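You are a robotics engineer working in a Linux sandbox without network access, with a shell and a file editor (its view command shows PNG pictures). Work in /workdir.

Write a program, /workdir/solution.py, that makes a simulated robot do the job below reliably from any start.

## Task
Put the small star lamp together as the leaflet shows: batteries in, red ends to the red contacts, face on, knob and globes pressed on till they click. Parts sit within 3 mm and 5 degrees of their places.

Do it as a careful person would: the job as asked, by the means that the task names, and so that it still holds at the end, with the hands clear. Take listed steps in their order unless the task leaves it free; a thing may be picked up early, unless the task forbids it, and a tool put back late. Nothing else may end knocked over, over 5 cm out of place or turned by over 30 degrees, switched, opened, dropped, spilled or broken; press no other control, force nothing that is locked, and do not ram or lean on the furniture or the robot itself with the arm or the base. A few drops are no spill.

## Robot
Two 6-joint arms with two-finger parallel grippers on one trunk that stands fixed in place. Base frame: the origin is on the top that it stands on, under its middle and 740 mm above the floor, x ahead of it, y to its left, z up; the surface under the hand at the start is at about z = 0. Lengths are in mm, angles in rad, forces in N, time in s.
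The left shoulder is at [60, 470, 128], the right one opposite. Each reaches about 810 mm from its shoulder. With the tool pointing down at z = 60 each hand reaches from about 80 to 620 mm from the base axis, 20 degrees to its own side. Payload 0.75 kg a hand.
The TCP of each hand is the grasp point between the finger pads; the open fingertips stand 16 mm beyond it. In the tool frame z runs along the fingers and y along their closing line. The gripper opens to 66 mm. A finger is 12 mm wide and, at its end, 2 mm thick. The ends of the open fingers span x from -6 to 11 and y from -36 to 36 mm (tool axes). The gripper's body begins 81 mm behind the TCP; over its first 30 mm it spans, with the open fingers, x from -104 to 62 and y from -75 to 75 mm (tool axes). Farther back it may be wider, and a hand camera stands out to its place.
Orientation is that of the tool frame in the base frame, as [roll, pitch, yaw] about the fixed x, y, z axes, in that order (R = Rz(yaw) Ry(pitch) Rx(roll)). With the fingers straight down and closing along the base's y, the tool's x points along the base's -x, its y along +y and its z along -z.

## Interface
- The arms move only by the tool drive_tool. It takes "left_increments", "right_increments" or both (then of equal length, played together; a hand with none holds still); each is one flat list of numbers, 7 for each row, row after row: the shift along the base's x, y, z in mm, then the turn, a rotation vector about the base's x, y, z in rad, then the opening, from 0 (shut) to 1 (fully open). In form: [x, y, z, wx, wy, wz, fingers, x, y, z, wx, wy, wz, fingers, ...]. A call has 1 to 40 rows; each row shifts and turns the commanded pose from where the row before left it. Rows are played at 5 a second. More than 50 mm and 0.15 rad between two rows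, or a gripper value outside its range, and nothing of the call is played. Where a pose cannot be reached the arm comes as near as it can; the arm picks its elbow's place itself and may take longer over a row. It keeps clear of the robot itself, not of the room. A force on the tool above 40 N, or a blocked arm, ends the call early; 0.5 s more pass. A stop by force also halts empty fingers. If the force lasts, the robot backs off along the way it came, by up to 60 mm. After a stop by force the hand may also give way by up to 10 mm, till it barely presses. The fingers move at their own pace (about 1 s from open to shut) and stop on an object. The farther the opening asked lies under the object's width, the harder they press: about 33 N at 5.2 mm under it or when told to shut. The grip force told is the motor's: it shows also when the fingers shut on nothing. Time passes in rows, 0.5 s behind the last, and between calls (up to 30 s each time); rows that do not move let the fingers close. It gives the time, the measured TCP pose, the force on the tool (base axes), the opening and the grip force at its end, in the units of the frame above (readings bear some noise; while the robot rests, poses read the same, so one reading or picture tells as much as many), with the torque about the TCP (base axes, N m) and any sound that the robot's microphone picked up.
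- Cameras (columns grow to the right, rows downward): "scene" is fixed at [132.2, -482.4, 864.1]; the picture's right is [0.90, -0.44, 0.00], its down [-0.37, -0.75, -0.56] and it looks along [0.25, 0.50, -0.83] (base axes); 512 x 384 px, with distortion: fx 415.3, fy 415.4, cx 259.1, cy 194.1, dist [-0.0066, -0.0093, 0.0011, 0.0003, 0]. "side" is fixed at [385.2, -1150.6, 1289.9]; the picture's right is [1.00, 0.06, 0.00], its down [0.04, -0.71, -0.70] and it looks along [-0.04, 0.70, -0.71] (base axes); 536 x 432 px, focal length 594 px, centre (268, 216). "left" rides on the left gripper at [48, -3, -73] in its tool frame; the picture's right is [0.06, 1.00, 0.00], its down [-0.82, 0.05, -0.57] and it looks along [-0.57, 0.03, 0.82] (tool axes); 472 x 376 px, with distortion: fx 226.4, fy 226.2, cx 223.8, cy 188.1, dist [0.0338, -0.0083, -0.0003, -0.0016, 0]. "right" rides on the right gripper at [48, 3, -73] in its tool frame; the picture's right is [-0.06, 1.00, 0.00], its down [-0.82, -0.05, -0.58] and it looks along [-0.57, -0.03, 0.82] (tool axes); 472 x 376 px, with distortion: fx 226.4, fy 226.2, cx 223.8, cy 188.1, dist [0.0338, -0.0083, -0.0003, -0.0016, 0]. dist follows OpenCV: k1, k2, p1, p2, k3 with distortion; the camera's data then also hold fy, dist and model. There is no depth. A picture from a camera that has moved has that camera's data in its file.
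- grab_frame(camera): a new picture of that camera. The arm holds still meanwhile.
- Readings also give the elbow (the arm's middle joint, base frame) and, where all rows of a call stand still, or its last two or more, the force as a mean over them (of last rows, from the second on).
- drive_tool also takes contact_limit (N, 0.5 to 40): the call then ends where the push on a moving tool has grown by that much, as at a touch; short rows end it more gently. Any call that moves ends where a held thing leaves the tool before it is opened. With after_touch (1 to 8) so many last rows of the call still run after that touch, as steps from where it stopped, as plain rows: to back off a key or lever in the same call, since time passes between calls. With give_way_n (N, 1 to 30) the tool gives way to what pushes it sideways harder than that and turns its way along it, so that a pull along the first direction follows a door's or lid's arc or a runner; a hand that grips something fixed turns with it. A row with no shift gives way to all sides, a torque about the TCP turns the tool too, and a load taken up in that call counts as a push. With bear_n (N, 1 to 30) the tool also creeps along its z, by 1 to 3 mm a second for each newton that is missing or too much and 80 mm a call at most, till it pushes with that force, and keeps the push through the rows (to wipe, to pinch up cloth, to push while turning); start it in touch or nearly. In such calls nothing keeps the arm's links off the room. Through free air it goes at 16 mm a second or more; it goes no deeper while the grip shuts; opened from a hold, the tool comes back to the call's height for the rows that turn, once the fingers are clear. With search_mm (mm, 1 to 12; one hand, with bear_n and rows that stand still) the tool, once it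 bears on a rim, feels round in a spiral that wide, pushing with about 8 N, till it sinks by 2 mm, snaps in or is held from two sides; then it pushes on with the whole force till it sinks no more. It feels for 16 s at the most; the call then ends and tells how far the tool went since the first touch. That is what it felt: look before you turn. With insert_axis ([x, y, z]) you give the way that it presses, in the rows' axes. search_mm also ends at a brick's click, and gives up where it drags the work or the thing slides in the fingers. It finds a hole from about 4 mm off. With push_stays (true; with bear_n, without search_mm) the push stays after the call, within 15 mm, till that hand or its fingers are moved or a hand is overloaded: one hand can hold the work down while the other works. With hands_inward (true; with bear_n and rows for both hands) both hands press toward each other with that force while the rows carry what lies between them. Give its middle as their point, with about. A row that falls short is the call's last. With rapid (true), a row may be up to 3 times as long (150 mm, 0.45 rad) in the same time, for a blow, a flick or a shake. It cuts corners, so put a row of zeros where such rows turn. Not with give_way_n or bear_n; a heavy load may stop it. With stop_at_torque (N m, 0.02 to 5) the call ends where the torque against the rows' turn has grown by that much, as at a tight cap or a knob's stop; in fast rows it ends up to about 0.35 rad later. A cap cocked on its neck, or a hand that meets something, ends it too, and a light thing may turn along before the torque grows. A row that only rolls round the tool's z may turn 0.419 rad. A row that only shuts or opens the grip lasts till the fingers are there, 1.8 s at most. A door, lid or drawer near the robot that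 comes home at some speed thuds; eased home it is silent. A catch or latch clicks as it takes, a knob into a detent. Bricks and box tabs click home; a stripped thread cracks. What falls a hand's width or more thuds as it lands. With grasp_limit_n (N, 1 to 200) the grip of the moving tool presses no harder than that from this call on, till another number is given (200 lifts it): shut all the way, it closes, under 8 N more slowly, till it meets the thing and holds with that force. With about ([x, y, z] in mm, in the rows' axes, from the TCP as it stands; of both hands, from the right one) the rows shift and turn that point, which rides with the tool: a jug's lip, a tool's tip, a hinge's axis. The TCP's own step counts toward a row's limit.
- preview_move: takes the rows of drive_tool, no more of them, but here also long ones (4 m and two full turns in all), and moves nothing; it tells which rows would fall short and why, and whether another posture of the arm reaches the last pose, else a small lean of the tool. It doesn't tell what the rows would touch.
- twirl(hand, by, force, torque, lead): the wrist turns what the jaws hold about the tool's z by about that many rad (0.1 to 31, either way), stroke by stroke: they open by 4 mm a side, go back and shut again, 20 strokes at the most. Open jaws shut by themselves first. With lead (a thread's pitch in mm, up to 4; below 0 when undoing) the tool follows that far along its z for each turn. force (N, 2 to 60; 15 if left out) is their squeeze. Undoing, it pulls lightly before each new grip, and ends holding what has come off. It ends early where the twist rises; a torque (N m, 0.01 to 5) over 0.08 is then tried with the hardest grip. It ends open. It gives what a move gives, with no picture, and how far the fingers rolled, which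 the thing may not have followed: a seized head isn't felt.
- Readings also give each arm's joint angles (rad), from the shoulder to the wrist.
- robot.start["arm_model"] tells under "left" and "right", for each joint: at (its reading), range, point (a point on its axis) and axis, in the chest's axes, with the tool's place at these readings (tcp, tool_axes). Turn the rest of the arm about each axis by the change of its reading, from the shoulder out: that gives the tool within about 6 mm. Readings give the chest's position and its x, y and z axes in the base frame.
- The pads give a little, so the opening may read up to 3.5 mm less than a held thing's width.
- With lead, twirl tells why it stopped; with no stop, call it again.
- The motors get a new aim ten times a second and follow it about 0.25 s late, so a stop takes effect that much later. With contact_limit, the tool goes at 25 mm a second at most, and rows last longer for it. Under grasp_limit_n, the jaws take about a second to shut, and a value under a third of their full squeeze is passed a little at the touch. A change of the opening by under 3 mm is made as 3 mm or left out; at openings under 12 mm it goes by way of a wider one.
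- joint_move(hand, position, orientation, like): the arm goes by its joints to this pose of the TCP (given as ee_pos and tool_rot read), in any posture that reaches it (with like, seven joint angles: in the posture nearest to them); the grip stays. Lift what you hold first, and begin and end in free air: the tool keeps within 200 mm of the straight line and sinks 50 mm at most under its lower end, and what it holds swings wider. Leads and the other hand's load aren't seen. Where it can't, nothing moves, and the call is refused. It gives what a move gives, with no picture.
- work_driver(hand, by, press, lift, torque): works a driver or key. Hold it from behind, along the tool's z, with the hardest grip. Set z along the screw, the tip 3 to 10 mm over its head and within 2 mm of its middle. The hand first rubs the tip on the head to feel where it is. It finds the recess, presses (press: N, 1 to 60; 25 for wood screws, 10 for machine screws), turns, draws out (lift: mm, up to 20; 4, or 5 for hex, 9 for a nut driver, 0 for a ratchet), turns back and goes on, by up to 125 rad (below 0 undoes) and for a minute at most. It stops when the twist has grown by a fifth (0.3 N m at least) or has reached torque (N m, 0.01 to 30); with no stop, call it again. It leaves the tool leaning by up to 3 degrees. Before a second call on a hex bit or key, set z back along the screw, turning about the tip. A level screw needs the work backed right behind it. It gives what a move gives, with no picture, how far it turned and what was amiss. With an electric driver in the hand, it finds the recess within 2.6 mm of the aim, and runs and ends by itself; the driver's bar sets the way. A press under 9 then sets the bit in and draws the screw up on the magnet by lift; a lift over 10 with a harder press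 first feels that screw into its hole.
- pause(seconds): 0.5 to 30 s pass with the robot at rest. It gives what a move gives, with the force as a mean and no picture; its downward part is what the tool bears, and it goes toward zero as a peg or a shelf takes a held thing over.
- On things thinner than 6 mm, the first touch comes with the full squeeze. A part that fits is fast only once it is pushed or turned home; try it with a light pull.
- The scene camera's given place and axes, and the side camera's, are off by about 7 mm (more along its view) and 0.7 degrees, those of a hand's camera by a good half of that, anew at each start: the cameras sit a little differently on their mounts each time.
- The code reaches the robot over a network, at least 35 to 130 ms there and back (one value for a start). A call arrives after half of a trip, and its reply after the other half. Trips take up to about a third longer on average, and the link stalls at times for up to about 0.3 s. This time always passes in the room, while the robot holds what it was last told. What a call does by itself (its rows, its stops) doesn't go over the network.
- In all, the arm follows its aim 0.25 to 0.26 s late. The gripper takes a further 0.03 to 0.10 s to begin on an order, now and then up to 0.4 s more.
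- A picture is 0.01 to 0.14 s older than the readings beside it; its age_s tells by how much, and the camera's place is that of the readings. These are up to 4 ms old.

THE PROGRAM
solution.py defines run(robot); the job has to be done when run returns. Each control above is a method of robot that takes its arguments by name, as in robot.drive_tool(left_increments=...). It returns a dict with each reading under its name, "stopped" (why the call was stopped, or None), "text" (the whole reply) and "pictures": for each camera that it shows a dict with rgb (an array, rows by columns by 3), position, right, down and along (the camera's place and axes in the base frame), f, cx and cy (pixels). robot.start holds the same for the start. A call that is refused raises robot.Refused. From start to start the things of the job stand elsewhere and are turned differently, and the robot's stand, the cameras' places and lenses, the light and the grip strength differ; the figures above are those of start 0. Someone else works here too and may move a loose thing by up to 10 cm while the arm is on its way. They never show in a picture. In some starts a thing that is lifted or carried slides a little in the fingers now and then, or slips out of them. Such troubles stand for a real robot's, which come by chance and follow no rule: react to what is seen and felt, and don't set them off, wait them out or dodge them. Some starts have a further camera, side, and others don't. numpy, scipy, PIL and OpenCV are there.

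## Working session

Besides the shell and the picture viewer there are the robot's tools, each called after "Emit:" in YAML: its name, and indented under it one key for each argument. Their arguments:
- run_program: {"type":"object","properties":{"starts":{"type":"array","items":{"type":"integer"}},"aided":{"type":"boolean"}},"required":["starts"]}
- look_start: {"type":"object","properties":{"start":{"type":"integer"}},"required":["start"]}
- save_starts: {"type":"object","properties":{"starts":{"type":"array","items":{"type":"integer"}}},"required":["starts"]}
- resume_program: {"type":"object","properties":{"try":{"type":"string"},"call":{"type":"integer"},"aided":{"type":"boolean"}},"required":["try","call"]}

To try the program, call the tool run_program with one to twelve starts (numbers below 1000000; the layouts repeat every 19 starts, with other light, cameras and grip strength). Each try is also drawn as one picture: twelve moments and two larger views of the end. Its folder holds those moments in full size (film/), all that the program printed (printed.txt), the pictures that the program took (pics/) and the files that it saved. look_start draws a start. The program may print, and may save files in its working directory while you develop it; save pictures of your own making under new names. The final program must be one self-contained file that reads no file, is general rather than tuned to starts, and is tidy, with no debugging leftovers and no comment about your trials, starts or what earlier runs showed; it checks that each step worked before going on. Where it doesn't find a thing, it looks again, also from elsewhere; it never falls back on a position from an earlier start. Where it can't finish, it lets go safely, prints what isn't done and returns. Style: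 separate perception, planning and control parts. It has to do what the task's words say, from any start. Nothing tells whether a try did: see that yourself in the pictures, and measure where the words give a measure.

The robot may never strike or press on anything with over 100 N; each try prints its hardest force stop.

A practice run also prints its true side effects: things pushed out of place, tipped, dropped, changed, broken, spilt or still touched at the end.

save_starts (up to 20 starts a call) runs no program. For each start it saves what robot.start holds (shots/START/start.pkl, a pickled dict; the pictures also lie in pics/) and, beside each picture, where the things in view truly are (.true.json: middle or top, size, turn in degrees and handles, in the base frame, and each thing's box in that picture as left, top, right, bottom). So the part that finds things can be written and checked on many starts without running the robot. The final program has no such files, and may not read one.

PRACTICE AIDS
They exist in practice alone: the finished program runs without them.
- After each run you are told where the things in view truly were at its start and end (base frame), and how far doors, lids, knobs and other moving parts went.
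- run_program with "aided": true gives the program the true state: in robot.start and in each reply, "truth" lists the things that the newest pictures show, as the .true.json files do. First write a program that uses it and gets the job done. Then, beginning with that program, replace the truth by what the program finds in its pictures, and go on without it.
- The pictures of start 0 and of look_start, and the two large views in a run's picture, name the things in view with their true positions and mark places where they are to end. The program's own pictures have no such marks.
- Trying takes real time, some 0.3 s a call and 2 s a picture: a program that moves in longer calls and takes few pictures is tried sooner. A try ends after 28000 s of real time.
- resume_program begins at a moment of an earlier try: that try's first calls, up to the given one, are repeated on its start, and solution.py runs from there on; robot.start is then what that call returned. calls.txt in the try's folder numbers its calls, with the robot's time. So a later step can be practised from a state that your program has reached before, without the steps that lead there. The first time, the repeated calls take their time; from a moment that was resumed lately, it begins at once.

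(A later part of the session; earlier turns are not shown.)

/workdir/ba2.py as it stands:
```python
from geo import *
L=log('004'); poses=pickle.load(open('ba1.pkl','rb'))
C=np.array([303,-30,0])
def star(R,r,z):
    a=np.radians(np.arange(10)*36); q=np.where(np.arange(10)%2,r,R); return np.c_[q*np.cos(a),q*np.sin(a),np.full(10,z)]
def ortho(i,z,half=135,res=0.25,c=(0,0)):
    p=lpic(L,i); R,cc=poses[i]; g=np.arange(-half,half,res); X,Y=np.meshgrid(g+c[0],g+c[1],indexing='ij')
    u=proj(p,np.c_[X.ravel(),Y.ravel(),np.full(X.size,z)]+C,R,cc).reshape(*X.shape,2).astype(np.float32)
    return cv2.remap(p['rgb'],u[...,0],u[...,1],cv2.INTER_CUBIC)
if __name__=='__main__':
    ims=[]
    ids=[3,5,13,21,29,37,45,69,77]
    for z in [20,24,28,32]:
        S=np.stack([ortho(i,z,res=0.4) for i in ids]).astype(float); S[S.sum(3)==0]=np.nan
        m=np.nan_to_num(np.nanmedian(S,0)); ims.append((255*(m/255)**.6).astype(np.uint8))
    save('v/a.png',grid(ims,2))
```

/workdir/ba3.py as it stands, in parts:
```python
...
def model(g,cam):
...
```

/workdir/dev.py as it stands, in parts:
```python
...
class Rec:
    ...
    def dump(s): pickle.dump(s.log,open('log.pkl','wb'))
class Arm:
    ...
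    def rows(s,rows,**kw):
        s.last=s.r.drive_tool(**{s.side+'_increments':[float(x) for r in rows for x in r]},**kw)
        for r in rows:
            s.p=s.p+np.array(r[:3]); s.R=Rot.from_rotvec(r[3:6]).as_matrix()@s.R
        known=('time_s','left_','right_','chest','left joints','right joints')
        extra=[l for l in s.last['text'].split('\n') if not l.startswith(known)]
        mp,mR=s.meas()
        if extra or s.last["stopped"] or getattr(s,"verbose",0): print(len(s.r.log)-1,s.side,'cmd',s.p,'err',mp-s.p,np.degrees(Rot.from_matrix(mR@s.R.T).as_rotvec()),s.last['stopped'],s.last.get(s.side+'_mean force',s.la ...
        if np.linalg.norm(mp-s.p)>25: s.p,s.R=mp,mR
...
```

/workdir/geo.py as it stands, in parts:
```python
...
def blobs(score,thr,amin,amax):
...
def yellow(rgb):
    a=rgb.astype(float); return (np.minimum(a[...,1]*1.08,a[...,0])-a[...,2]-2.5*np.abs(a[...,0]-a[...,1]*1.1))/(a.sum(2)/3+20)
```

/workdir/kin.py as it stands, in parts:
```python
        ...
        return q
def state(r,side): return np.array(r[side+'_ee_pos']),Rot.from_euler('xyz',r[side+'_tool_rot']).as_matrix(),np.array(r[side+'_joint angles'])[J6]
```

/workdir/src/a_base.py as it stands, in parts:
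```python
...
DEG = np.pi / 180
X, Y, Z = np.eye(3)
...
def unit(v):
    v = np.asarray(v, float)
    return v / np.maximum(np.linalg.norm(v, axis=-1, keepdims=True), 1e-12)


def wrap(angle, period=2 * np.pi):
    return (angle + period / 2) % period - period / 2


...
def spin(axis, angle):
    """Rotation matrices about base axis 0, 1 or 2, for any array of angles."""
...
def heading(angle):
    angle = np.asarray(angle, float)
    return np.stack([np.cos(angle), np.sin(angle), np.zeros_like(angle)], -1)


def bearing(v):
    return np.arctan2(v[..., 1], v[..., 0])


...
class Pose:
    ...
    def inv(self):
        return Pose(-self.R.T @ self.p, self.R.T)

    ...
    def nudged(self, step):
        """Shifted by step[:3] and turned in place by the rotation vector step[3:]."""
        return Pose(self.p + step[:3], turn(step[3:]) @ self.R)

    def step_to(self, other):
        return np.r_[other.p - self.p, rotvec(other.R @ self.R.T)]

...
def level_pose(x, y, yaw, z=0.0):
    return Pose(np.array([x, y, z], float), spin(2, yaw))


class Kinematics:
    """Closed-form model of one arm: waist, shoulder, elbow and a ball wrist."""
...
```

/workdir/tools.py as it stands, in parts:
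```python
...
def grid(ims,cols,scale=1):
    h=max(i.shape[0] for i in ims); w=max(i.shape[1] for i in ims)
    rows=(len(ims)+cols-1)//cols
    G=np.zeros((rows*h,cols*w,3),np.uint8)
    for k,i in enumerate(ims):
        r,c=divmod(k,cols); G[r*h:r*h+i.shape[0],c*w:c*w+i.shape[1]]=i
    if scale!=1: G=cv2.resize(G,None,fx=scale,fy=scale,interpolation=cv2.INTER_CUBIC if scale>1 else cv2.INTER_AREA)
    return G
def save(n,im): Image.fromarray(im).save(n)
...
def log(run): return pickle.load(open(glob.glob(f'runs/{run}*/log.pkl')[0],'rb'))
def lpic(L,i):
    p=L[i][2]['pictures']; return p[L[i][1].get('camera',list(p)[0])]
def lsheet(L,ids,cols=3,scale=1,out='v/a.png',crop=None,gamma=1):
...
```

```bash
cd /workdir && cat collect1.py && cat geo.py && cat layouts.txt | head -60
```

```text
import sys,pickle; sys.path.insert(0,'/workdir'); sys.path.insert(0,'/workdir/src')
from a_base import *
from dev import Rec
class A:
    def __init__(s,robot,side):
        s.r=robot; s.side=side; s.k=Kinematics(robot.start['arm_model'][side],np.array(robot.start['chest position'])); s.last=robot.start; s.cmd=s.read(); s.g=1.
    def read(s): return Pose(np.array(s.last[s.side+'_ee_pos']),Rotation.from_euler('xyz',s.last[s.side+'_tool_rot']).as_matrix())
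    def ok(s,p,R): return s.k.slack(s.k.inverse(np.array(p,float),R))>0
    def go(s,p,R,g=None,pic=True):
        if g is not None: s.g=g
        p=np.array(p,float); q1=s.k.inverse(p,R); q0=s.k.inverse(s.cmd.p,s.cmd.R)
        if s.k.slack(q1)<-0.2: print('skip',p); return
        n=2
        while True:
            P=[]
            for t in np.linspace(0,1,n+1):
                f=s.k.forward(q0+(q1-q0)*t); f.p=s.cmd.p+(p-s.cmd.p)*t if 0 else f.p; P.append(f)
            P[0]=s.cmd
            st=np.array([a.step_to(b) for a,b in zip(P,P[1:])])
            if np.linalg.norm(st[:,:3],axis=1).max()<45 and np.linalg.norm(st[:,3:],axis=1).max()<.145: break
            n+=1
        rows=[list(r)+[s.g] for r in st]+[[0]*6+[s.g]]*2
        while rows:
            s.last=s.r.drive_tool(**{s.side+'_increments':[float(x) for r in rows[:40] for x in r]}); rows=rows[40:]
        s.cmd=P[-1]
        if s.last['stopped'] or 'reach' in s.last['text']: print(s.side,p,s.last['stopped'],[l for l in s.last['text'].split('\n') if 'reach' in l]); s.cmd=s.read()
        if pic: s.r.grab_frame(camera=s.side)
def run(robot):
    robot=Rec(robot)
    try: main(robot)
    finally: robot.dump()
def main(robot):
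    L=A(robot,'left'); R=A(robot,'right'); rng=np.random.default_rng(1)
    L.go([300,450,250],DOWN,pic=False)
    for x,y,z,yaw,pit in [(250,-50,240,45,-5),(300,-130,250,0,-10),(400,-200,250,0,-5),(450,-330,230,30,-10),(300,-330,250,30,-20),(150,-300,250,30,-20),(170,-150,250,-30,-15),(170,-200,250,180,-10),(380,-150,230,-90,-10),(480,-280,200,90,0),(260,-200,150,0,-10),(430,-230,150,0,-10),(130,-220,150,0,-20)]:
        R.go([x,y,z],tool_axes(yaw*DEG,pit*DEG))
    R.go([250,-200,240],DOWN,pic=False)
    T={t['name']:t for r in robot.log for t in r[2].get('truth',[])}
    C=np.array(T['star lamp case']['centre'])*[1,1,0]-[12,0,0]; F=np.array(T['star face plate']['centre'])*[1,1,0]
    def orbit(a,C,n,zmin):
        c=[]
        for k in range(3000):
            Rr=tool_axes(rng.uniform(-np.pi,np.pi),rng.uniform(-25,35)*DEG,rng.uniform(-25,25)*DEG); d=rng.uniform(150,260)
            ray=Rr@unit([-.35,rng.uniform(-.2,.2),.94]); p=C+[0,0,30]-ray*d-Rr@[48,0,-73]
            body=Pose(p,Rr)([[x,y,-81] for x in(-104,62) for y in(-75,75)])
            if p[2]>zmin and a.ok(p,Rr) and body[:,2].min()>110 and body[:,0].max()<540 and np.hypot(*p[:2])>200: c.append((a.k.inverse(p,Rr)[5],p,Rr))
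            if len(c)>=n: break
        for _,p,Rr in sorted(c,key=lambda x:x[0]): a.go(p,Rr)
    orbit(R,C,14,125)
    R.go([250,-200,240],DOWN,pic=False); R.go([300,-400,250],DOWN,pic=False)
    for x,y,z,yaw,pit in [(330,330,250,0,-20),(300,150,250,-45,-10),(250,50,240,-45,-5)]:
        L.go([x,y,z],tool_axes(yaw*DEG,pit*DEG))
    orbit(L,C,14,125)
    L.go([300,250,220],DOWN,pic=False)
    orbit(L,F,8,125)
from tools import *
from scipy.spatial.transform import Rotation as Rot
from scipy.optimize import least_squares
from scipy import ndimage as ndi
np.set_printoptions(precision=2,suppress=True,linewidth=200)
def camR(p):
    U,_,V=np.linalg.svd(np.c_[p['right'],p['down'],p['along']]); return U@V
def proj(p,X,R=None,c=None):
    R=camR(p) if R is None else R; c=p['position'] if c is None else c
    Y=(np.atleast_2d(X)-c)@R
    x,y=Y[:,0]/Y[:,2],Y[:,1]/Y[:,2]; k1,k2,p1,p2,k3=p.get('dist',np.zeros(5))
    r2=x*x+y*y; s=1+k1*r2+k2*r2*r2+k3*r2**3
    xd=x*s+2*p1*x*y+p2*(r2+2*x*x); yd=y*s+p1*(r2+2*y*y)+2*p2*x*y
    return np.c_[p['f']*xd+p['cx'],p.get('fy',p['f'])*yd+p['cy']]
def blobs(score,thr,amin,amax):
    n,lab,st,cen=cv2.connectedComponentsWithStats((score>thr).astype(np.uint8))
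    out=[]
    for i in range(1,n):
        if amin<=st[i,4]<=amax:
            m=ndi.binary_dilation(lab==i); w=np.clip(score-thr*0.5,0,thr)*m
            yy,xx=np.nonzero(w); ww=w[yy,xx]
            out.append((np.sum(xx*ww)/ww.sum(),np.sum(yy*ww)/ww.sum(),st[i,4]))
    return np.array(out).reshape(-1,3)
def yellow(rgb):
    a=rgb.astype(float); return (np.minimum(a[...,1]*1.08,a[...,0])-a[...,2]-2.5*np.abs(a[...,0]-a[...,1]*1.1))/(a.sum(2)/3+20)
0 ['scene', 'right', 'left', 'side'] [287.0, 18.4, 211.1] [294.1, -197.0, 282.5] [-0.0, -0.1, 128.0] [ 132.2 -482.4  864.1] (384, 512, 3) (376, 472, 3) 226.4
     battery [199.0, -268.0, 7.0] [50.0, 14.0, 14.0] -57.0 0
     battery [467.0, -183.0, 7.0] [50.0, 14.0, 14.0] -55.0 0
     battery card [426.0, -255.0, 6.0] [70.0, 84.0, 12.0] -90.0 0
     cinnamon tin [308.0, -385.0, 43.0] [48.0, 48.0, 85.0] -124.0 0
     cloves tin [228.0, -385.0, 43.0] [48.0, 48.0, 85.0] -56.0 0
     dimmer knob [515.0, -256.0, 7.0] [18.0, 18.0, 14.0] -99.0 0
     lamp globe [282.0, -191.0, 13.0] [28.0, 27.0, 34.0] 32.0 77
     lamp globe [340.0, -265.0, 13.0] [28.0, 27.0, 34.0] 9.0 77
     lamp globe [119.0, -220.0, 13.0] [28.0, 27.0, 34.0] -68.0 77
     lamp globe [566.0, -246.0, 13.0] [28.0, 27.0, 34.0] 72.0 77
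     lamp globe [255.0, -293.0, 13.0] [28.0, 27.0, 34.0] 26.0 77
     lamp globe [364.0, -188.0, 13.0] [28.0, 27.0, 34.0] -162.0 77
     leaflet [631.0, 20.0, 133.0] [420.0, 193.0, 265.0] -90.0 0
     poppy seeds tin [388.0, -385.0, 43.0] [48.0, 48.0, 85.0] -107.0 0
     star face plate [348.0, 253.0, 10.0] [251.0, 239.0, 20.0] -54.0 0
     star lamp case [315.0, -30.0, 29.0] [243.0, 232.0, 58.0] -90.0 0
1 ['scene', 'right', 'left', 'side'] [339.2, 94.8, 211.8] [295.0, -195.3, 297.5] [-0.0, 0.2, 128.0] [  7.4 740.  884.6] (384, 512, 3) (376, 472, 3) 226.4
     battery [576.0, -203.0, 7.0] [50.0, 14.0, 14.0] -178.0 0
     battery [359.0, -174.0, 7.0] [50.0, 14.0, 14.0] -121.0 0
     cinnamon tin [308.0, -285.0, 43.0] [48.0, 48.0, 85.0] -124.0 0
     cloves tin [228.0, -285.0, 43.0] [48.0, 48.0, 85.0] -56.0 0
     dimmer knob [326.0, -97.0, 7.0] [18.0, 18.0, 14.0] 127.0 0
     lamp globe [202.0, -109.0, 13.0] [28.0, 27.0, 34.0] 17.0 77
     lamp globe [301.0, -175.0, 13.0] [28.0, 27.0, 34.0] -85.0 77
     lamp globe [142.0, -120.0, 13.0] [28.0, 27.0, 34.0] -149.0 77
     lamp globe [132.0, -274.0, 13.0] [28.0, 27.0, 34.0] -8.0 77
     lamp globe [104.0, -216.0, 13.0] [28.0, 27.0, 34.0] 167.0 77
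     lamp globe [566.0, -152.0, 13.0] [28.0, 27.0, 34.0] -173.0 77
     leaflet [628.0, 129.0, 133.0] [420.0, 193.0, 265.0] -90.0 0
     mace tin [308.0, -365.0, 43.0] [48.0, 48.0, 85.0] -90.0 0
     poppy seeds tin [388.0, -285.0, 43.0] [48.0, 48.0, 85.0] -107.0 0
     star face plate [318.0, 358.0, 10.0] [251.0, 239.0, 20.0] 164.0 0
     star lamp case [315.0, 70.0, 29.0] [243.0, 232.0, 58.0] -90.0 0
2 ['scene', 'right', 'left', 'side'] [396.1, 468.7, 293.5] [348.0, -353.7, 300.4] [0.1, -0.0, 127.9] [ 68.9 591.3 997.4] (384, 512, 3) (376, 472, 3) 226.4
     battery [555.0, -253.0, 7.0] [50.0, 14.0, 14.0] -38.0 0
     battery [306.0, -208.0, 7.0] [50.0, 14.0, 14.0] -144.0 0
     cinnamon tin [308.0, -385.0, 43.0] [48.0, 48.0, 85.0] -124.0 0
     dimmer knob [491.0, -188.0, 7.0] [18.0, 18.0, 14.0] -62.0 0
     lamp globe [272.0, -309.0, 13.0] [28.0, 27.0, 34.0] -47.0 77
     lamp globe [148.0, -227.0, 13.0] [28.0, 27.0, 34.0] -96.0 77
     lamp globe [89.0, -174.0, 13.0] [28.0, 27.0, 34.0] -97.0 77
     lamp globe [202.0, -277.0, 13.0] [28.0, 27.0, 34.0] -101.0 77
     lamp globe [528.0, -363.0, 13.0] [28.0, 27.0, 34.0] 135.0 77
     lamp globe [326.0, -279.0, 17.0] [28.0, 27.0, 34.0] 116.0 0
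     mace tin [308.0, -465.0, 43.0] [48.0, 48.0, 85.0] -90.0 0
     pepper mill barrel [358.0, 540.0, 46.0] [56.0, 56.0, 91.0] 90.0 0
     poppy seeds tin [388.0, -385.0, 43.0] [48.0, 48.0, 85.0] -107.0 0
     salt mill head [323.0, 455.0, 20.0] [56.0, 56.0, 39.0] 90.0 0
     star face plate [348.0, 253.0, 10.0] [251.0, 239.0, 20.0] -54.0 0
     thyme tin [388.0, -465.0, 43.0] [48.0, 48.0, 85.0] -73.0 0
3 ['scene', 'right', 'left', 'side'] [283.6, 53.9, 266.8] [281.9, -213.7, 306.7] [0.1, -0.2, 127.7] [-291.9 -537.8  636.2] (384, 512, 3) (376, 472, 3) 226.4
     battery [521.0, -112.0, 7.0] [50.0, 14.0, 14.0] -48.0 0
     battery [241.0, -149.0, 7.0] [50.0, 14.0, 14.0] -33.0 0
     cinnamon tin [308.0, -285.0, 43.0] [48.0, 48.0, 85.0] -124.0 0
     cloves tin [228.0, -285.0, 43.0] [48.0, 48.0, 85.0] -56.0 0
     dimmer knob [335.0, -152.0, 7.0] [18.0, 18.0, 14.0] -5.0 0
     lamp globe [95.0, -84.0, 13.0] [28.0, 27.0, 34.0] 153.0 77
     lamp globe [116.0, -155.0, 13.0] [28.0, 27.0, 34.0] -123.0 77
     lamp globe [315.0, -105.0, 13.0] [28.0, 27.0, 34.0] 74.0 77
```

View /workdir/start0/pics/000_side.png

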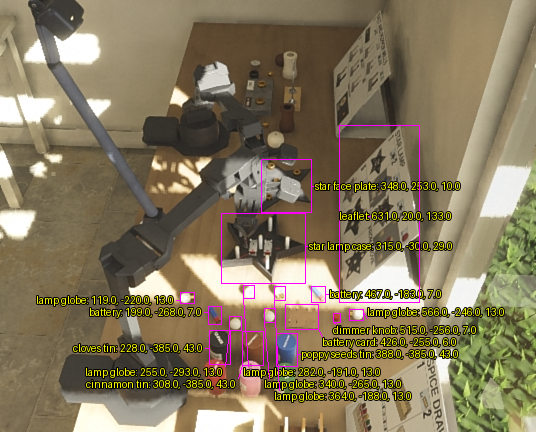

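```bash
cd /workdir && python3 -c "
from tools import *
L=log('006_start1')
ids=[i for i,(n,k,r) in enumerate(L) if n=='grab_frame']
print(ids,[L[i][1]['camera'][0] for i in ids])
lsheet(L,ids[:12],4,0.85,'v/a.png')
lsheet(L,ids[13:25],4,0.85,'v/b.png')
"; cat ba3.py
```

```text
[3, 5, 7, 9, 11, 13, 15, 17, 19, 21, 23, 25, 27, 30, 32, 34, 36, 38, 40, 42, 44, 46, 48, 50, 52, 54, 56, 60, 62, 64, 66, 68, 70, 72, 74, 76, 78, 80, 82, 84, 86, 88, 90, 92, 95, 97, 99, 101, 103, 105, 107, 109] ['r', 'r', 'r', 'r', 'r', 'r', 'r', 'r', 'r', 'r', 'r', 'r', 'r', 'r', 'r', 'r', 'r', 'r', 'r', 'r', 'r', 'r', 'r', 'r', 'r', 'r', 'r', 'l', 'l', 'l', 'l', 'l', 'l', 'l', 'l', 'l', 'l', 'l', 'l', 'l', 'l', 'l', 'l', 'l', 'l', 'l', 'l', 'l', 'l', 'l', 'l', 'l']
from geo import *
from ba2 import star
import scipy.sparse as sp
L=log('004'); poses=pickle.load(open('ba1.pkl','rb'))
C=np.array([303,-30,0])
names='R r H rp hx hy hz bw bl bz pr'.split()
g0=np.array([130,65,29,79.4,22,12,7.5,10.5,29,7.5,4.75])
def seg(a,b,t):
    t=np.asarray(t)[:,None]; return a+(b-a)*t,np.tile((b-a)/np.linalg.norm(b-a),(len(t),1))
def model(g,cam):
    R,r,H,rp,hx,hy,hz,bw,bl,bz,pr=g; cam=cam-C
    P=[];T=[];K=[]
    def add(pt,k): P.append(pt[0]);T.append(pt[1]);K.extend([k]*len(pt[0]))
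    S=star(R,r,0)
    for i in range(10):
        a,b=S[i],S[(i+1)%10]; n=np.cross(b-a,[0,0,1])
        z=0 if n@(cam0-C-a)>0 else H
        add(seg(a+[0,0,z],b+[0,0,z],np.linspace(.06,.94,14)),0 if z else 1)
    posts=np.array([[0,0,0]]+[[rp*np.cos(a),rp*np.sin(a),0] for a in np.radians(np.arange(5)*72)])
    for q in posts:
        d=(cam-q)[:2]; D=np.linalg.norm(d); a=np.arctan2(d[1],d[0]); b=np.arccos(min(pr/D,1))
        for s in(-1,1):
            e=q+[pr*np.cos(a+s*b),pr*np.sin(a+s*b),0]
            add(seg(e+[0,0,25],e+[0,0,52],np.linspace(0,1,4)),2)
    pts=np.r_[posts+[0,0,58],[[s*hx,-hy,hz] for s in(-1,1)],[[s*hx,hy,hz] for s in(-1,1)]]
    return np.concatenate(P)+C,np.concatenate(T),np.array(K),pts+C
fm=np.median(np.stack([lpic(L,i)['rgb'] for i in poses]).std(0),2)
mask=np.zeros((376,472),np.uint8)
cv2.fillPoly(mask,[np.array([[0,197],[141,150],[150,172],[82,376],[0,376]]),np.array([[303,139],[472,178],[472,376],[385,376],[298,165]])],1)
views=[]
for i,(R,c) in poses.items():
    p=lpic(L,i); a=p['rgb'].astype(np.float32)
    Y=blobs(yellow(a),0.38,4,400)
    red=(a[...,0]-a[...,1]*1.25)/(a.sum(2)/3+20); Rb=blobs(red,0.25,5,200)
    g=a.sum(2)/3; bh=cv2.morphologyEx(g,cv2.MORPH_BLACKHAT,np.ones((7,7)))/(ndi.maximum_filter(g,7)+10)*(red<0.05); M=blobs(bh,0.35,3,60)
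    views.append(dict(i=i,p=p,R=R,c=c,B=[Y]*6+[Rb]*2+[M]*2,img=cv2.GaussianBlur(a,(0,0),.6)))
g=g0.copy()
for it,reach in enumerate([4,3,2,2,1.5]):
    for v in views:
        cam0=v['c']; v['cam0']=cam0
        P,T,K,pts=model(g,v['c']); u=proj(v['p'],P,v['R'],v['c']); t=proj(v['p'],P+T*.1,v['R'],v['c'])-u; t/=np.linalg.norm(t,axis=1)[:,None]; n=np.c_[t[:,1],-t[:,0]]
        s=np.arange(-reach-.5,reach+.6,.25); q=(u[:,None]+n[:,None]*s[None,:,None])
        prof=sum(np.stack([ndi.map_coordinates(v['img'][...,ch],[(q+k*t[:,None])[...,1],(q+k*t[:,None])[...,0]],order=1) for ch in range(3)],-1) for k in(-1,0,1))/3
        gr=np.linalg.norm(prof[:,4:]-prof[:,:-4],axis=2); sm=s[2:-2]; j=gr.argmax(1); ok=(j>0)&(j<len(sm)-1)&(gr.max(1)>6)
        w=np.clip(gr-0.7*gr.max(1)[:,None],0,None); off=(w*sm).sum(1)/(w.sum(1)+1e-9)
        ui=np.round(u).astype(int); ins=(ui[:,0]>4)&(ui[:,0]<467)&(ui[:,1]>4)&(ui[:,1]<371)
        ok&=ins; ok[ins]&=mask[ui[ins,1],ui[ins,0]]==0
        v['ok']=ok; v['q']=(u+n*off[:,None])[ok]; v['n']=n[ok]; v['K']=K[ok]
        up=proj(v['p'],pts,v['R'],v['c']); v['k']=[];v['u']=[]
        for k in range(10):
            B=v['B'][k]
            if len(B):
                d=np.linalg.norm(B[:,:2]-up[k],axis=1)
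                if d.min()<reach and 6<up[k,1] : v['k'].append(k); v['u'].append(B[d.argmin(),:2])
    def rv(v,g,d):
        global cam0; cam0=v['cam0']
        R=Rot.from_rotvec(d[:3]).as_matrix()@v['R']; c=v['c']+d[3:]
        P,T,K,pts=model(g,c)
        return np.r_[((proj(v['p'],P[v['ok']],R,c)-v['q'])*v['n']).sum(1),2*(proj(v['p'],pts[v['k']],R,c)-np.array(v['u']).reshape(-1,2)).ravel()]
    G=len(g); N=G+6*len(views)
    for inner in range(4):
        A=np.zeros((N,N)); b=np.zeros(N); allr=[]
        for j,v in enumerate(views):
            x=np.r_[g,np.zeros(6)]; f=lambda x: rv(v,x[:G],x[G:]); r0=f(x); e=np.r_[np.full(G,1e-2),[1e-4]*3,[1e-2]*3]
            J=np.stack([(f(x+np.eye(G+6)[k]*e[k])-r0)/e[k] for k in range(G+6)],1); w=1/(1+(r0/(reach/4))**2)
            idx=np.r_[np.arange(G),G+6*j+np.arange(6)]; A[np.ix_(idx,idx)]+=J.T@(J*w[:,None]); b[idx]-=J.T@(w*r0); allr.append(r0)
        A[np.arange(G),np.arange(G)]+=1e-2
        d=np.linalg.solve(A,b); g=g+d[:G]
        for j,v in enumerate(views):
            e=d[G+6*j:G+6*j+6]; v['R']=Rot.from_rotvec(e[:3]).as_matrix()@v['R']; v['c']=v['c']+e[3:]
    print(dict(zip(names,np.round(g,2).tolist())),np.median(np.abs(np.concatenate(allr))))
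pickle.dump({v['i']:(v['R'],v['c']) for v in views},open('ba3.pkl','wb'))
```

View /workdir/v/a.png

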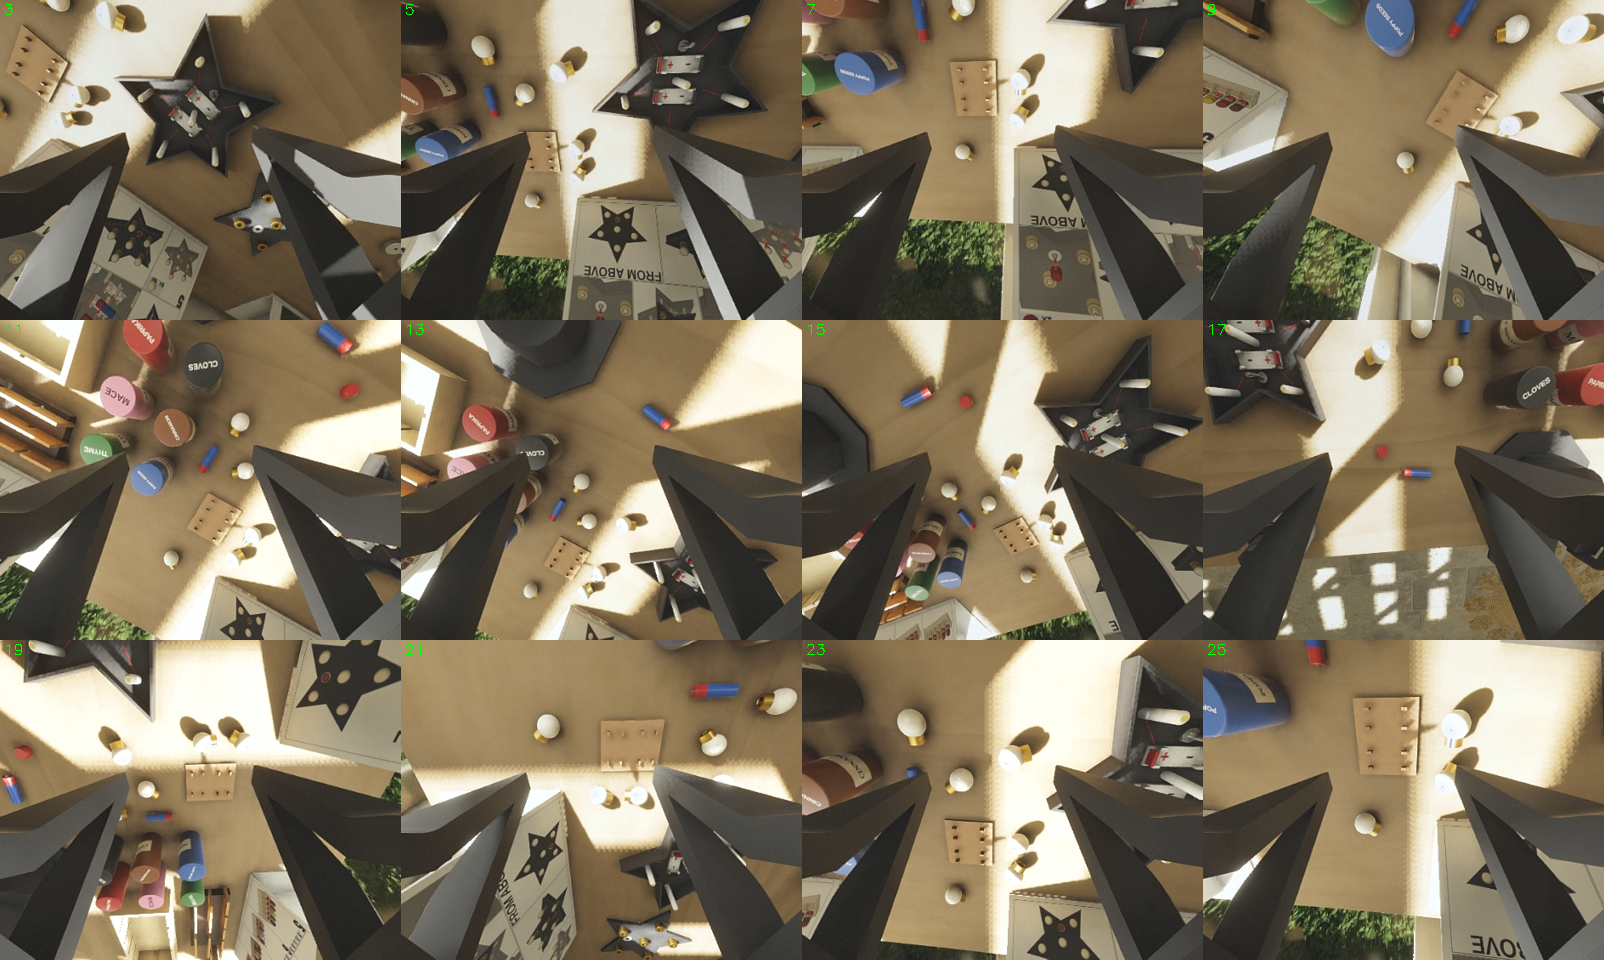

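View /workdir/v/b.png

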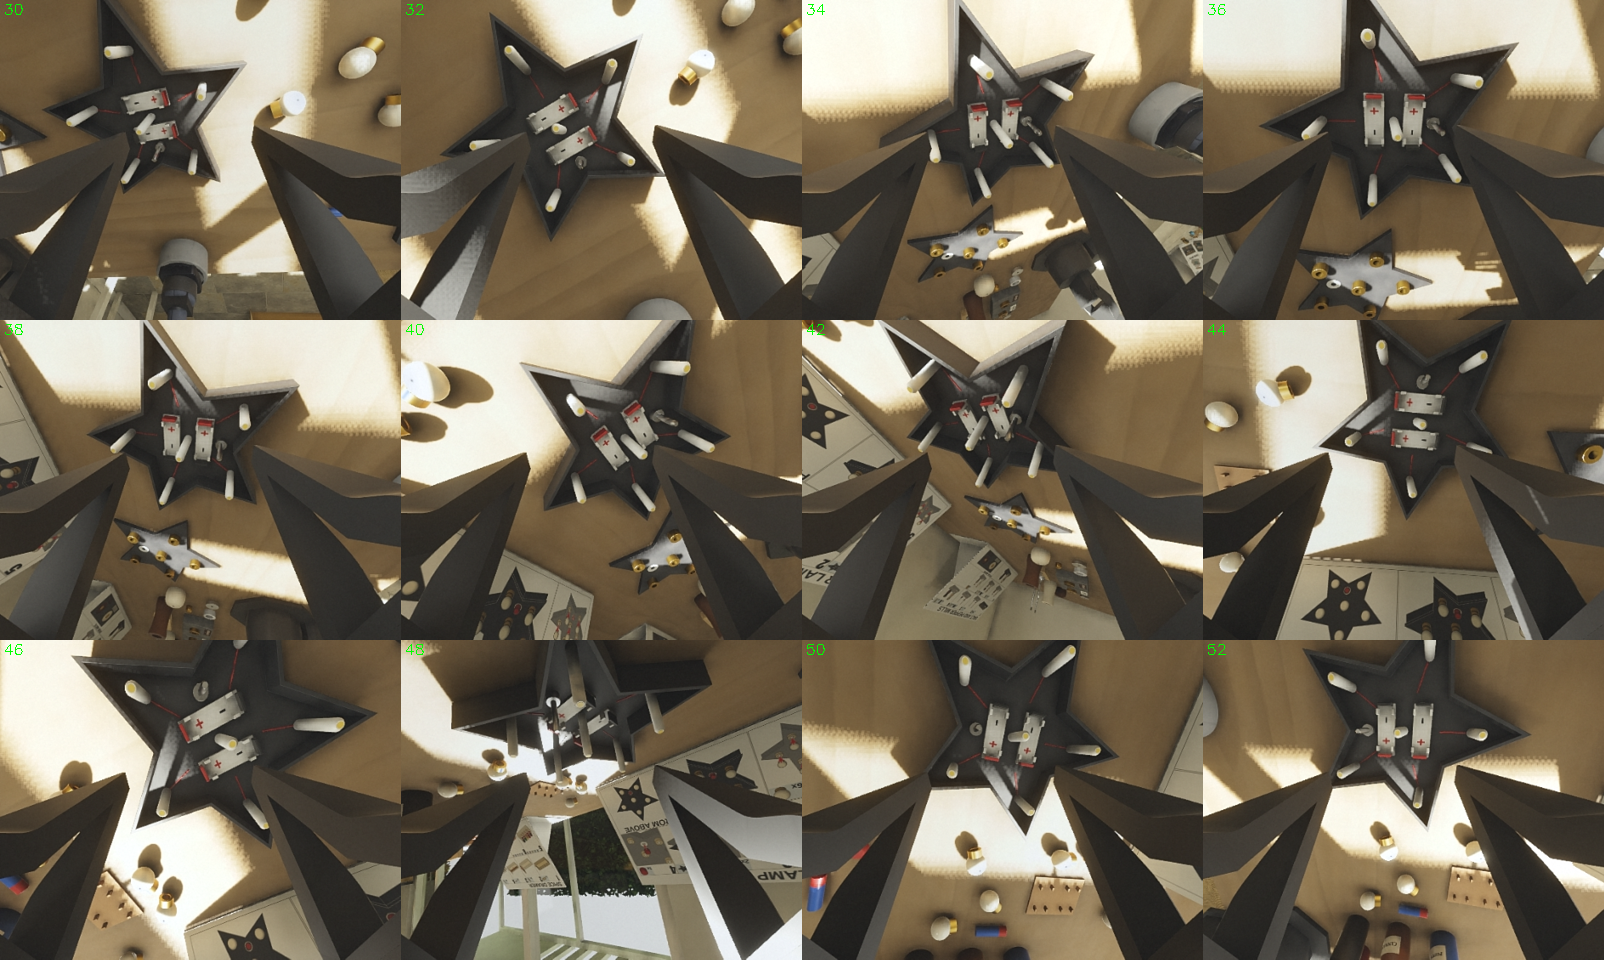

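```bash
cd /workdir && sed -i "s|def log(run): .*|def log(run): return pickle.load(open((glob.glob(f'runs/{run}/log.pkl') or glob.glob(f'runs/{run}*/log.pkl'))[0],'rb'))|" tools.py && python3 -c "
from tools import *
import numpy as np
np.set_printoptions(precision=3,suppress=True,linewidth=200)
L=log('006_start1')
p=lpic(L,3); print({k:v for k,v in p.items() if k!='rgb'}); print([k for k in L[3][2]])
print(L[3][2]['text'])
ids=[i for i,(n,k,r) in enumerate(L) if n=='grab_frame']
ims=[]
for s in [0,1,2,5,6,8]:
  L=log('006_start%d'%s)
  for side in ['right','left']:
    A=np.stack([lpic(L,i)['rgb'] for i,(n,k,r) in enumerate(L) if n=='grab_frame' and k['camera']==side]).astype(np.float32)
    m=np.median(A,0); p=[lpic(L,i) for i,(n,k,r) in enumerate(L) if n=='grab_frame' and k['camera']==side][0]
    print(s,side,p['f'],p['fy'],p['cx'],p['cy'],np.array(p['dist']))
    if s<3: ims.append((255*(m/255)**.6).astype(np.uint8))
save('v/a.png',grid(ims,3,1.1))
"
```

```text
{'position': array([219.4, -78.3, 314.4]), 'right': array([-0.656,  0.754,  0.003]), 'down': array([0.656, 0.569, 0.495]), 'along': array([ 0.372,  0.327, -0.869]), 'f': 226.4, 'cx': 223.8, 'cy': 188.1, 'fy': 226.2, 'dist': array([ 0.034, -0.008, -0.   , -0.002,  0.   ]), 'model': 'radial', 'age_s': 0.037}
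['stopped', 'text', 'taken', 'truth', 'pictures']
taken
0 right 226.4 226.2 223.8 188.1 [ 0.034 -0.008 -0.    -0.002  0.   ]
0 left 226.4 226.2 223.8 188.1 [ 0.034 -0.008 -0.    -0.002  0.   ]
1 right 226.4 226.2 223.8 188.1 [ 0.034 -0.008 -0.    -0.002  0.   ]
1 left 226.4 226.2 223.8 188.1 [ 0.034 -0.008 -0.    -0.002  0.   ]
2 right 226.4 226.2 223.8 188.1 [ 0.034 -0.008 -0.    -0.002  0.   ]
2 left 226.4 226.2 223.8 188.1 [ 0.034 -0.008 -0.    -0.002  0.   ]
5 right 226.4 226.2 223.8 188.1 [ 0.034 -0.008 -0.    -0.002  0.   ]
5 left 226.4 226.2 223.8 188.1 [ 0.034 -0.008 -0.    -0.002  0.   ]
6 right 226.4 226.2 223.8 188.1 [ 0.034 -0.008 -0.    -0.002  0.   ]
6 left 226.4 226.2 223.8 188.1 [ 0.034 -0.008 -0.    -0.002  0.   ]
8 right 226.4 226.2 223.8 188.1 [ 0.034 -0.008 -0.    -0.002  0.   ]
8 left 226.4 226.2 223.8 188.1 [ 0.034 -0.008 -0.    -0.002  0.   ]
```

View /workdir/v/a.png

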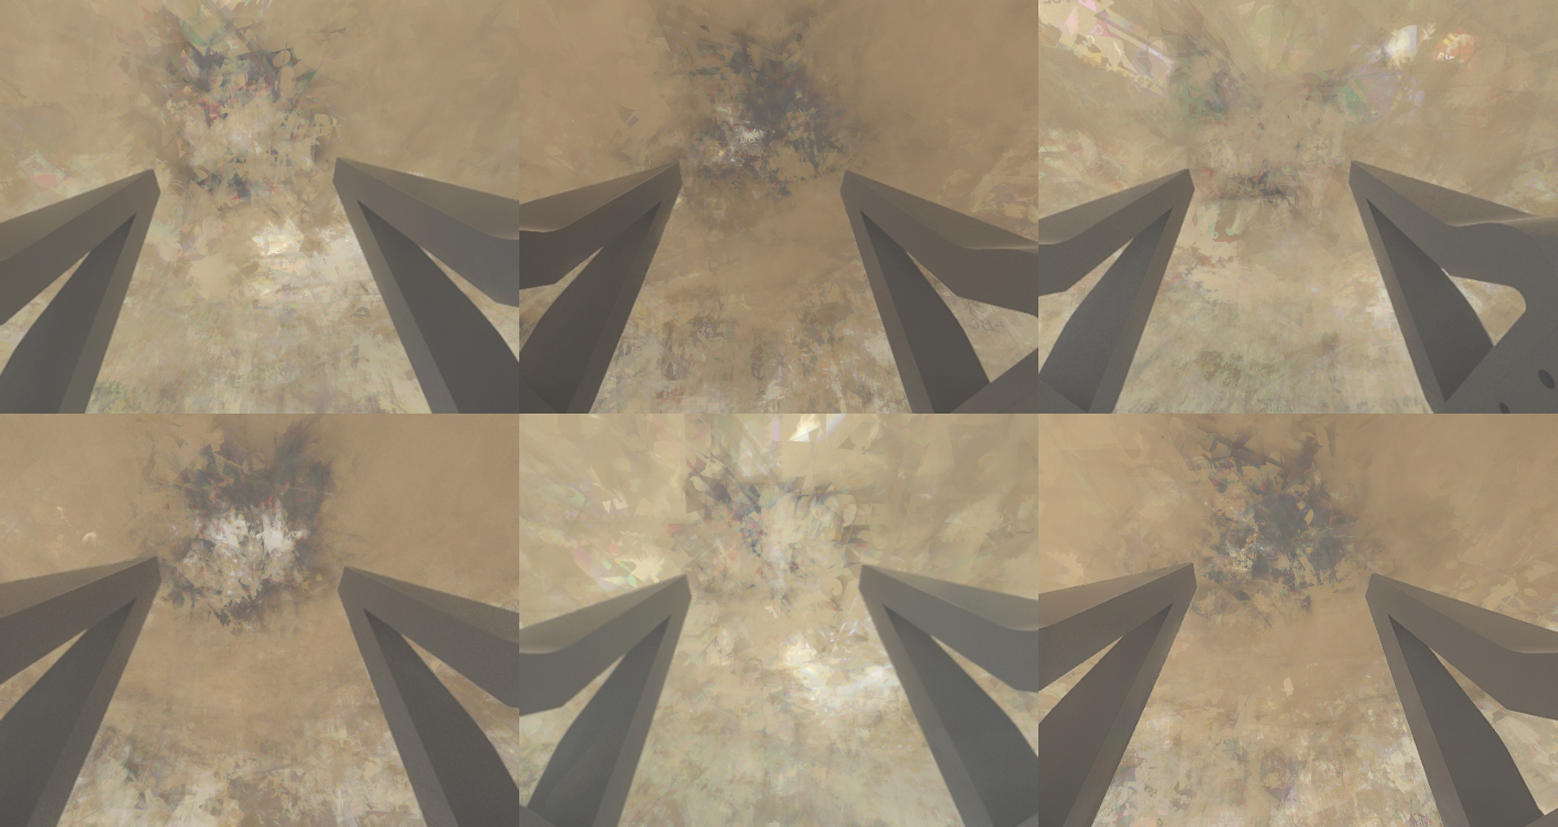

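```bash
cd /workdir && cat > an1.py <<'EOF'
# analysis helpers: case fit on logged pictures
import sys; sys.path.insert(0,'src')
from a_base import *
from tools import *
from geo import yellow, blobs
np.set_printoptions(precision=2,suppress=True,linewidth=200)
class Pic:
    def __init__(s,d):
        s.rgb=d['rgb'].astype(np.float32); s.f=np.array([d['f'],d.get('fy',d['f'])]); s.c=np.array([d['cx'],d['cy']]); s.dist=np.array(d.get('dist',np.zeros(5)))
        U,_,V=np.linalg.svd(np.c_[d['right'],d['down'],d['along']]); s.pose=Pose(np.array(d['position'],float),U@V)
        s.smooth=cv2.GaussianBlur(s.rgb,(0,0),.6)
        m=np.zeros(s.rgb.shape[:2],np.uint8)
        cv2.fillPoly(m,[np.array([[0,185],[138,138],[158,165],[92,376],[0,376]]),np.array([[305,132],[472,168],[472,376],[365,376],[287,160]])],1)
        s.free=m==0; s.free[:3]=s.free[-3:]=False; s.free[:,:3]=s.free[:,-3:]=False
    def project(s,P,pose=None):
        pose=pose or s.pose; Y=(P-pose.p)@pose.R; z=np.maximum(Y[...,2],1); x,y=Y[...,0]/z,Y[...,1]/z
        k1,k2,p1,p2,k3=s.dist; r2=np.minimum(x*x+y*y,3); g=1+k1*r2+k2*r2*r2+k3*r2**3
        return np.stack([x*g+2*p1*x*y+p2*(r2+2*x*x),y*g+p1*(r2+2*y*y)+2*p2*x*y],-1)*s.f+s.c
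    def sample(s,img,u):
        u=np.asarray(u,np.float32); sh=u.shape[:-1]; n=int(np.prod(sh)); w=1024; f=np.zeros((-(-n//w)*w,2),np.float32); f[:n]=u.reshape(-1,2)
        o=cv2.remap(img,f.reshape(-1,w,2),None,cv2.INTER_LINEAR); return o.reshape((-1,)+img.shape[2:])[:n].reshape(sh+img.shape[2:])
    def sees(s,u): return s.sample(s.free.astype(np.float32),u)>.99
def star(R,r):
    a=np.arange(10)*36*DEG; return heading(a)*np.where(np.arange(10)%2,r,R)[:,None]
def inside_star(P,R,r):
    a=np.abs(wrap(bearing(P),72*DEG)); d=np.hypot(P[...,0],P[...,1]); A,B=star(R,r)[:2]; n=unit(np.cross(B-A,Z))
    return (heading(a)*d[...,None]-A)@n
POSTS=np.r_[[[0,0,0]],76*heading(np.arange(5)*72*DEG)]
def prism(eye,R,r,z0,z1,n=14):
    S=star(R,r); A,B=S,np.roll(S,-1,0); t=np.linspace(.06,.94,n)[None,:,None]
    N=np.cross(B-A,Z); z=np.where(((eye-A)*N).sum(1)>0,z0,z1)
    P=(A[:,None]+(B-A)[:,None]*t+z[:,None,None]*Z).reshape(-1,3); T=np.repeat(unit(B-A),n,0)
    ok=np.ones(len(P),bool)
    for h in np.linspace(z0,z1,5):
        Q=P+(eye-P)*((h-P[:,2])/(eye[2]-P[:,2]))[:,None]; ok&=(inside_star(Q,R,r)>0.3)|(abs(h-P[:,2])<1e-6)
    return P,T,ok
def rods(eye,C,r,zs):
    d=eye-C; a=bearing(d); b=np.arccos(np.minimum(r/np.hypot(d[:,0],d[:,1]),1))
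    P=np.concatenate([C+r*heading(a+s*b)+z*Z for s in(-1,1) for z in zs]); T=np.concatenate([np.tile(s*Z,(len(C),1)) for s in(-1,1) for z in zs])
    return P,T,np.tile(b>1.2,2*len(zs))
G=dict(R=128.,r=62.,H=29.7,rp=76.,pr=4.9,top=58.)
def case_model(eye,g=G):
    posts=POSTS*g['rp']/76
    a=prism(eye,g['R'],g['r'],0,g['H']); b=rods(eye,posts,g['pr'],[30,37,44,51])
    return np.r_[a[0],b[0]],np.r_[a[1],b[1]],np.r_[a[2],b[2]],posts+g['top']*Z
def find_edges(pic,pose,P,T,reach):
    u=pic.project(P,pose); t=unit(pic.project(P+.1*T,pose)-u); n=np.c_[t[:,1],-t[:,0]]
    s=np.arange(-reach-.5,reach+.6,.25); q=u[:,None]+n[:,None]*s[None,:,None]
    prof=sum(pic.sample(pic.smooth,q+k*t[:,None]) for k in(-1,0,1))/3
    gr=np.linalg.norm(prof[:,4:]-prof[:,:-4],axis=2)/(prof[:,2:-2].mean(2)+40); sm=s[2:-2]
    j=(gr*np.exp(-.5*(sm/reach)**2)).argmax(1); top=gr[np.arange(len(j)),j]
    w=np.clip(gr-.7*top[:,None],0,None)*(abs(sm-sm[j][:,None])<=1.25); off=(w*sm).sum(1)/(w.sum(1)+1e-9)
    q=u+n*off[:,None]; seen=pic.sees(u)&pic.sees(q)
    return q,n,seen,seen&(j>0)&(j<len(sm)-1)&(top>.06)
def fit(pic,pose,model,discs,reaches=(10,7,5,3,2,2),prior=None):
    p0=pose
    for reach in reaches:
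        P,T,ok,D=model(pose.p); q,n,seen,hit=find_edges(pic,pose,P,T,reach); hit&=ok; seen&=ok
        ud=pic.project(D,pose); k=[];m=[]
        if len(discs):
            d=np.linalg.norm(ud[:,None]-discs[None,:,:2],axis=2); k=np.nonzero((d.min(1)<reach)&pic.sees(ud))[0]; m=discs[d.argmin(1)[k],:2]
        res=lambda c: np.r_[((pic.project(P[hit],c)-q[hit])*n[hit]).sum(1),2*(pic.project(D[k],c)-np.reshape(m,(-1,2))).ravel()]
        for it in range(3):
            r=res(pose); e=np.array([1e-2]*3+[1e-4]*3); J=np.stack([(res(pose.nudged(np.eye(6)[i]*e[i]))-r)/e[i] for i in range(6)],1)
            w=1/(1+(r/(reach/4))**2); H=J.T@(J*w[:,None]); Pr=np.diag(1/np.array([50.]*3+[.1]*3)**2)*reach**2
            pose=pose.nudged(-np.linalg.solve(H+Pr,J.T@(w*r)+Pr@p0.step_to(pose)))
    good=(abs(r[:hit.sum()])<.8).sum()
    return dict(pose=pose,H=H,good=good,seen=seen.sum(),hit=hit,q=q,n=n,k=k,m=np.reshape(m,(-1,2)),med=np.median(abs(r)) if len(r) else 9)
def ortho(pic,img,z,box,px):
    x,y=np.meshgrid(np.arange(box[0],box[1],px),np.arange(box[2],box[3],px)); P=np.stack([x,y,np.full(x.shape,z)],-1); u=pic.project(P)
    return pic.sample(img,u),pic.sees(u)&((P-pic.pose.p)@pic.pose.R[:,2]>30)
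def find_star(pic,C,R=128,r=62,z=20,span=60):
    px=3; box=[C[0]-150-span,C[0]+150+span,C[1]-150-span,C[1]+150+span]
    a=pic.smooth; warm=(a[...,0]-a[...,2])/(a.mean(2)+10); lum=np.log(a.mean(2)+10)
    (w,ok),(l,_)=ortho(pic,warm,z,box,px),ortho(pic,lum,z,box,px)
    if ok.sum()<100: return 0,C,0
    s=np.clip(np.minimum(np.median(w[ok])*.6-w,.15)*6,-1,1)*(l<np.log(170))-(l>=np.log(170)); s=(s*ok).astype(np.float32)
    g=np.arange(-150,151,px); P=np.stack([*np.meshgrid(g,g),np.zeros((len(g),len(g)))],-1); best=(-1e9,)
    for yaw in np.arange(-36,36,3)*DEG:
        d=inside_star(P@spin(2,yaw),R,r); T=((d<0)&(d>-20))*1.-((d>4)&(d<22)); m=cv2.matchTemplate(s,(T/abs(T).sum()).astype(np.float32),cv2.TM_CCORR)
        i,j=np.unravel_index(m.argmax(),m.shape); best=max(best,(m.max(),(box[0]+150+px*j,box[2]+150+px*i),yaw))
    return best
def views(run):
    L=log(run); out=[]; last=L[0][2]
    K={s:Kinematics(L[0][2]['arm_model'][s],np.array(L[0][2]['chest position'])) for s in('left','right')}
    for i,(n,k,r) in enumerate(L):
        if n=='drive_tool': last=r
        if n=='grab_frame' and k['camera'] in K:
            s=k['camera']; tool=Pose(np.array(last[s+'_ee_pos']),Rotation.from_euler('xyz',last[s+'_tool_rot']).as_matrix())
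            out.append(dict(i=i,side=s,pic=Pic(lpic(L,i)),tool=tool,q=np.delete(np.array(last[s+'_joint angles']),2),truth=r.get('truth',[]),width=last[s+'_gripper_width']))
    T={t['name']:t for r in L for t in r[2].get('truth',[])}
    return L,K,out,T
if __name__=='__main__':
    allv={}
    for s in [0,1,2,5,6,8,11,13,15,16,17,18]:
        L,K,V,T=views('006_start%d'%s); C=np.array(T['star lamp case']['centre'])*[1,1,0]-[12,0,0]; line=''
        for v in V:
            pic=v['pic']; sc,c,yaw=find_star(pic,C); v['sc']=sc; v['fit']=None
            if sc>.12:
                lamp=level_pose(*c,yaw); f=fit(pic,lamp.inv()@pic.pose,case_model,blobs(yellow(pic.rgb),.38,4,400)); v['fit']=f
                line+=' %d%s:%.2f,%d/%d,%d'%(v['i'],v['side'][0],sc,f['good'],f['seen'],len(f['k']))
            v['cam']=pic.pose; del v['pic']
        allv[s]=(K,V,T,C)
        if s in(0,1,13): print(s,line)
    pickle.dump(allv,open('an1.pkl','wb'))
EOF
time python3 an1.py
```

```text
0  3r:0.67,125/164,1 5r:0.29,80/124,0 7r:0.21,51/56,1 11r:0.17,6/31,0 13r:0.20,62/81,0 15r:0.44,51/80,0 17r:0.33,63/69,2 19r:0.16,59/87,1 21r:0.24,22/39,0 23r:0.20,9/76,0 27r:0.19,3/38,0 30r:0.56,111/154,0 32r:0.49,96/133,1 34r:0.53,118/129,3 36r:0.48,91/126,0 38r:0.47,135/162,6 40r:0.64,137/165,5 42r:0.48,109/153,4 44r:0.39,90/143,0 46r:0.28,94/153,0 48r:0.26,71/176,0 50r:0.56,107/137,1 52r:0.60,138/170,1 54r:0.50,90/135,3 56r:0.27,98/140,2 60l:0.16,2/23,0 62l:0.43,40/88,0 64l:0.52,111/160,0 66l:0.59,100/148,1 68l:0.45,76/134,0 70l:0.57,107/148,0 72l:0.48,121/157,0 74l:0.33,106/155,0 76l:0.47,84/139,1 78l:0.39,89/137,0 80l:0.37,83/150,0 82l:0.32,93/138,0 84l:0.22,68/126,0 86l:0.26,36/149,0 88l:0.48,84/150,2 90l:0.26,68/107,0 92l:0.23,106/155,1 101l:0.15,4/28,0 103l:0.18,7/35,0 105l:0.18,22/46,0 107l:0.31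,36/66,0 109l:0.16,6/36,0
1  3r:0.56,95/150,0 5r:0.18,28/106,0 13r:0.13,23/51,0 15r:0.14,68/70,2 17r:0.13,6/30,0 19r:0.14,0/28,0 21r:0.24,90/107,0 30r:0.38,119/146,4 32r:0.59,132/145,5 34r:0.58,109/141,4 36r:0.58,118/141,4 38r:0.60,131/163,4 40r:0.61,114/157,5 42r:0.60,135/160,4 44r:0.65,143/163,5 46r:0.55,131/161,4 48r:0.57,100/138,5 50r:0.28,85/155,2 52r:0.43,100/128,1 54r:0.58,102/164,0 56r:0.41,93/150,0 60l:0.32,36/86,0 62l:0.57,117/166,0 64l:0.38,106/155,0 66l:0.58,93/170,1 68l:0.51,84/145,1 70l:0.50,82/122,1 72l:0.58,105/152,0 74l:0.36,82/163,0 76l:0.51,83/144,0 78l:0.48,66/115,0 80l:0.30,84/155,1 82l:0.38,62/123,0 84l:0.25,61/116,0 86l:0.35,70/122,0 88l:0.21,71/114,1 90l:0.44,90/128,0 92l:0.24,44/133,0 101l:0.18,12/48,0 103l:0.15,11/38,0 105l:0.24,25/52,0 107l:0.23,39/122,0 109l:0.16,69/160,0
13  3r:0.69,130/174,1 5r:0.28,85/131,0 7r:0.20,31/59,1 11r:0.17,5/32,0 13r:0.19,57/70,0 15r:0.33,56/95,0 17r:0.28,48/61,1 19r:0.15,11/60,0 21r:0.25,26/107,0 23r:0.19,12/58,0 27r:0.18,4/34,0 30r:0.56,83/154,1 32r:0.53,95/149,0 34r:0.46,83/154,0 36r:0.55,83/134,0 38r:0.57,57/165,1 40r:0.57,125/147,4 42r:0.52,114/143,3 44r:0.37,99/144,0 46r:0.25,99/132,1 48r:0.36,108/170,1 50r:0.32,98/123,1 52r:0.45,129/157,1 54r:0.31,80/141,0 56r:0.27,95/143,1 60l:0.20,8/30,0 62l:0.42,40/88,0 64l:0.59,90/161,0 66l:0.61,98/152,1 68l:0.51,74/136,1 70l:0.59,109/148,0 72l:0.47,134/175,0 74l:0.37,121/154,2 76l:0.37,90/142,0 78l:0.38,88/120,2 80l:0.36,87/152,0 82l:0.37,92/140,1 84l:0.27,80/134,0 86l:0.33,30/150,0 88l:0.56,94/139,1 90l:0.35,91/120,0 92l:0.32,45/171,1 101l:0.38,42/104,0 103l:0.15,7/20,0 105l:0.27,64/152,0 107l:0.19,22/63,0
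real	1m6.531s
user	1m6.077s
sys	0m0.492s
```

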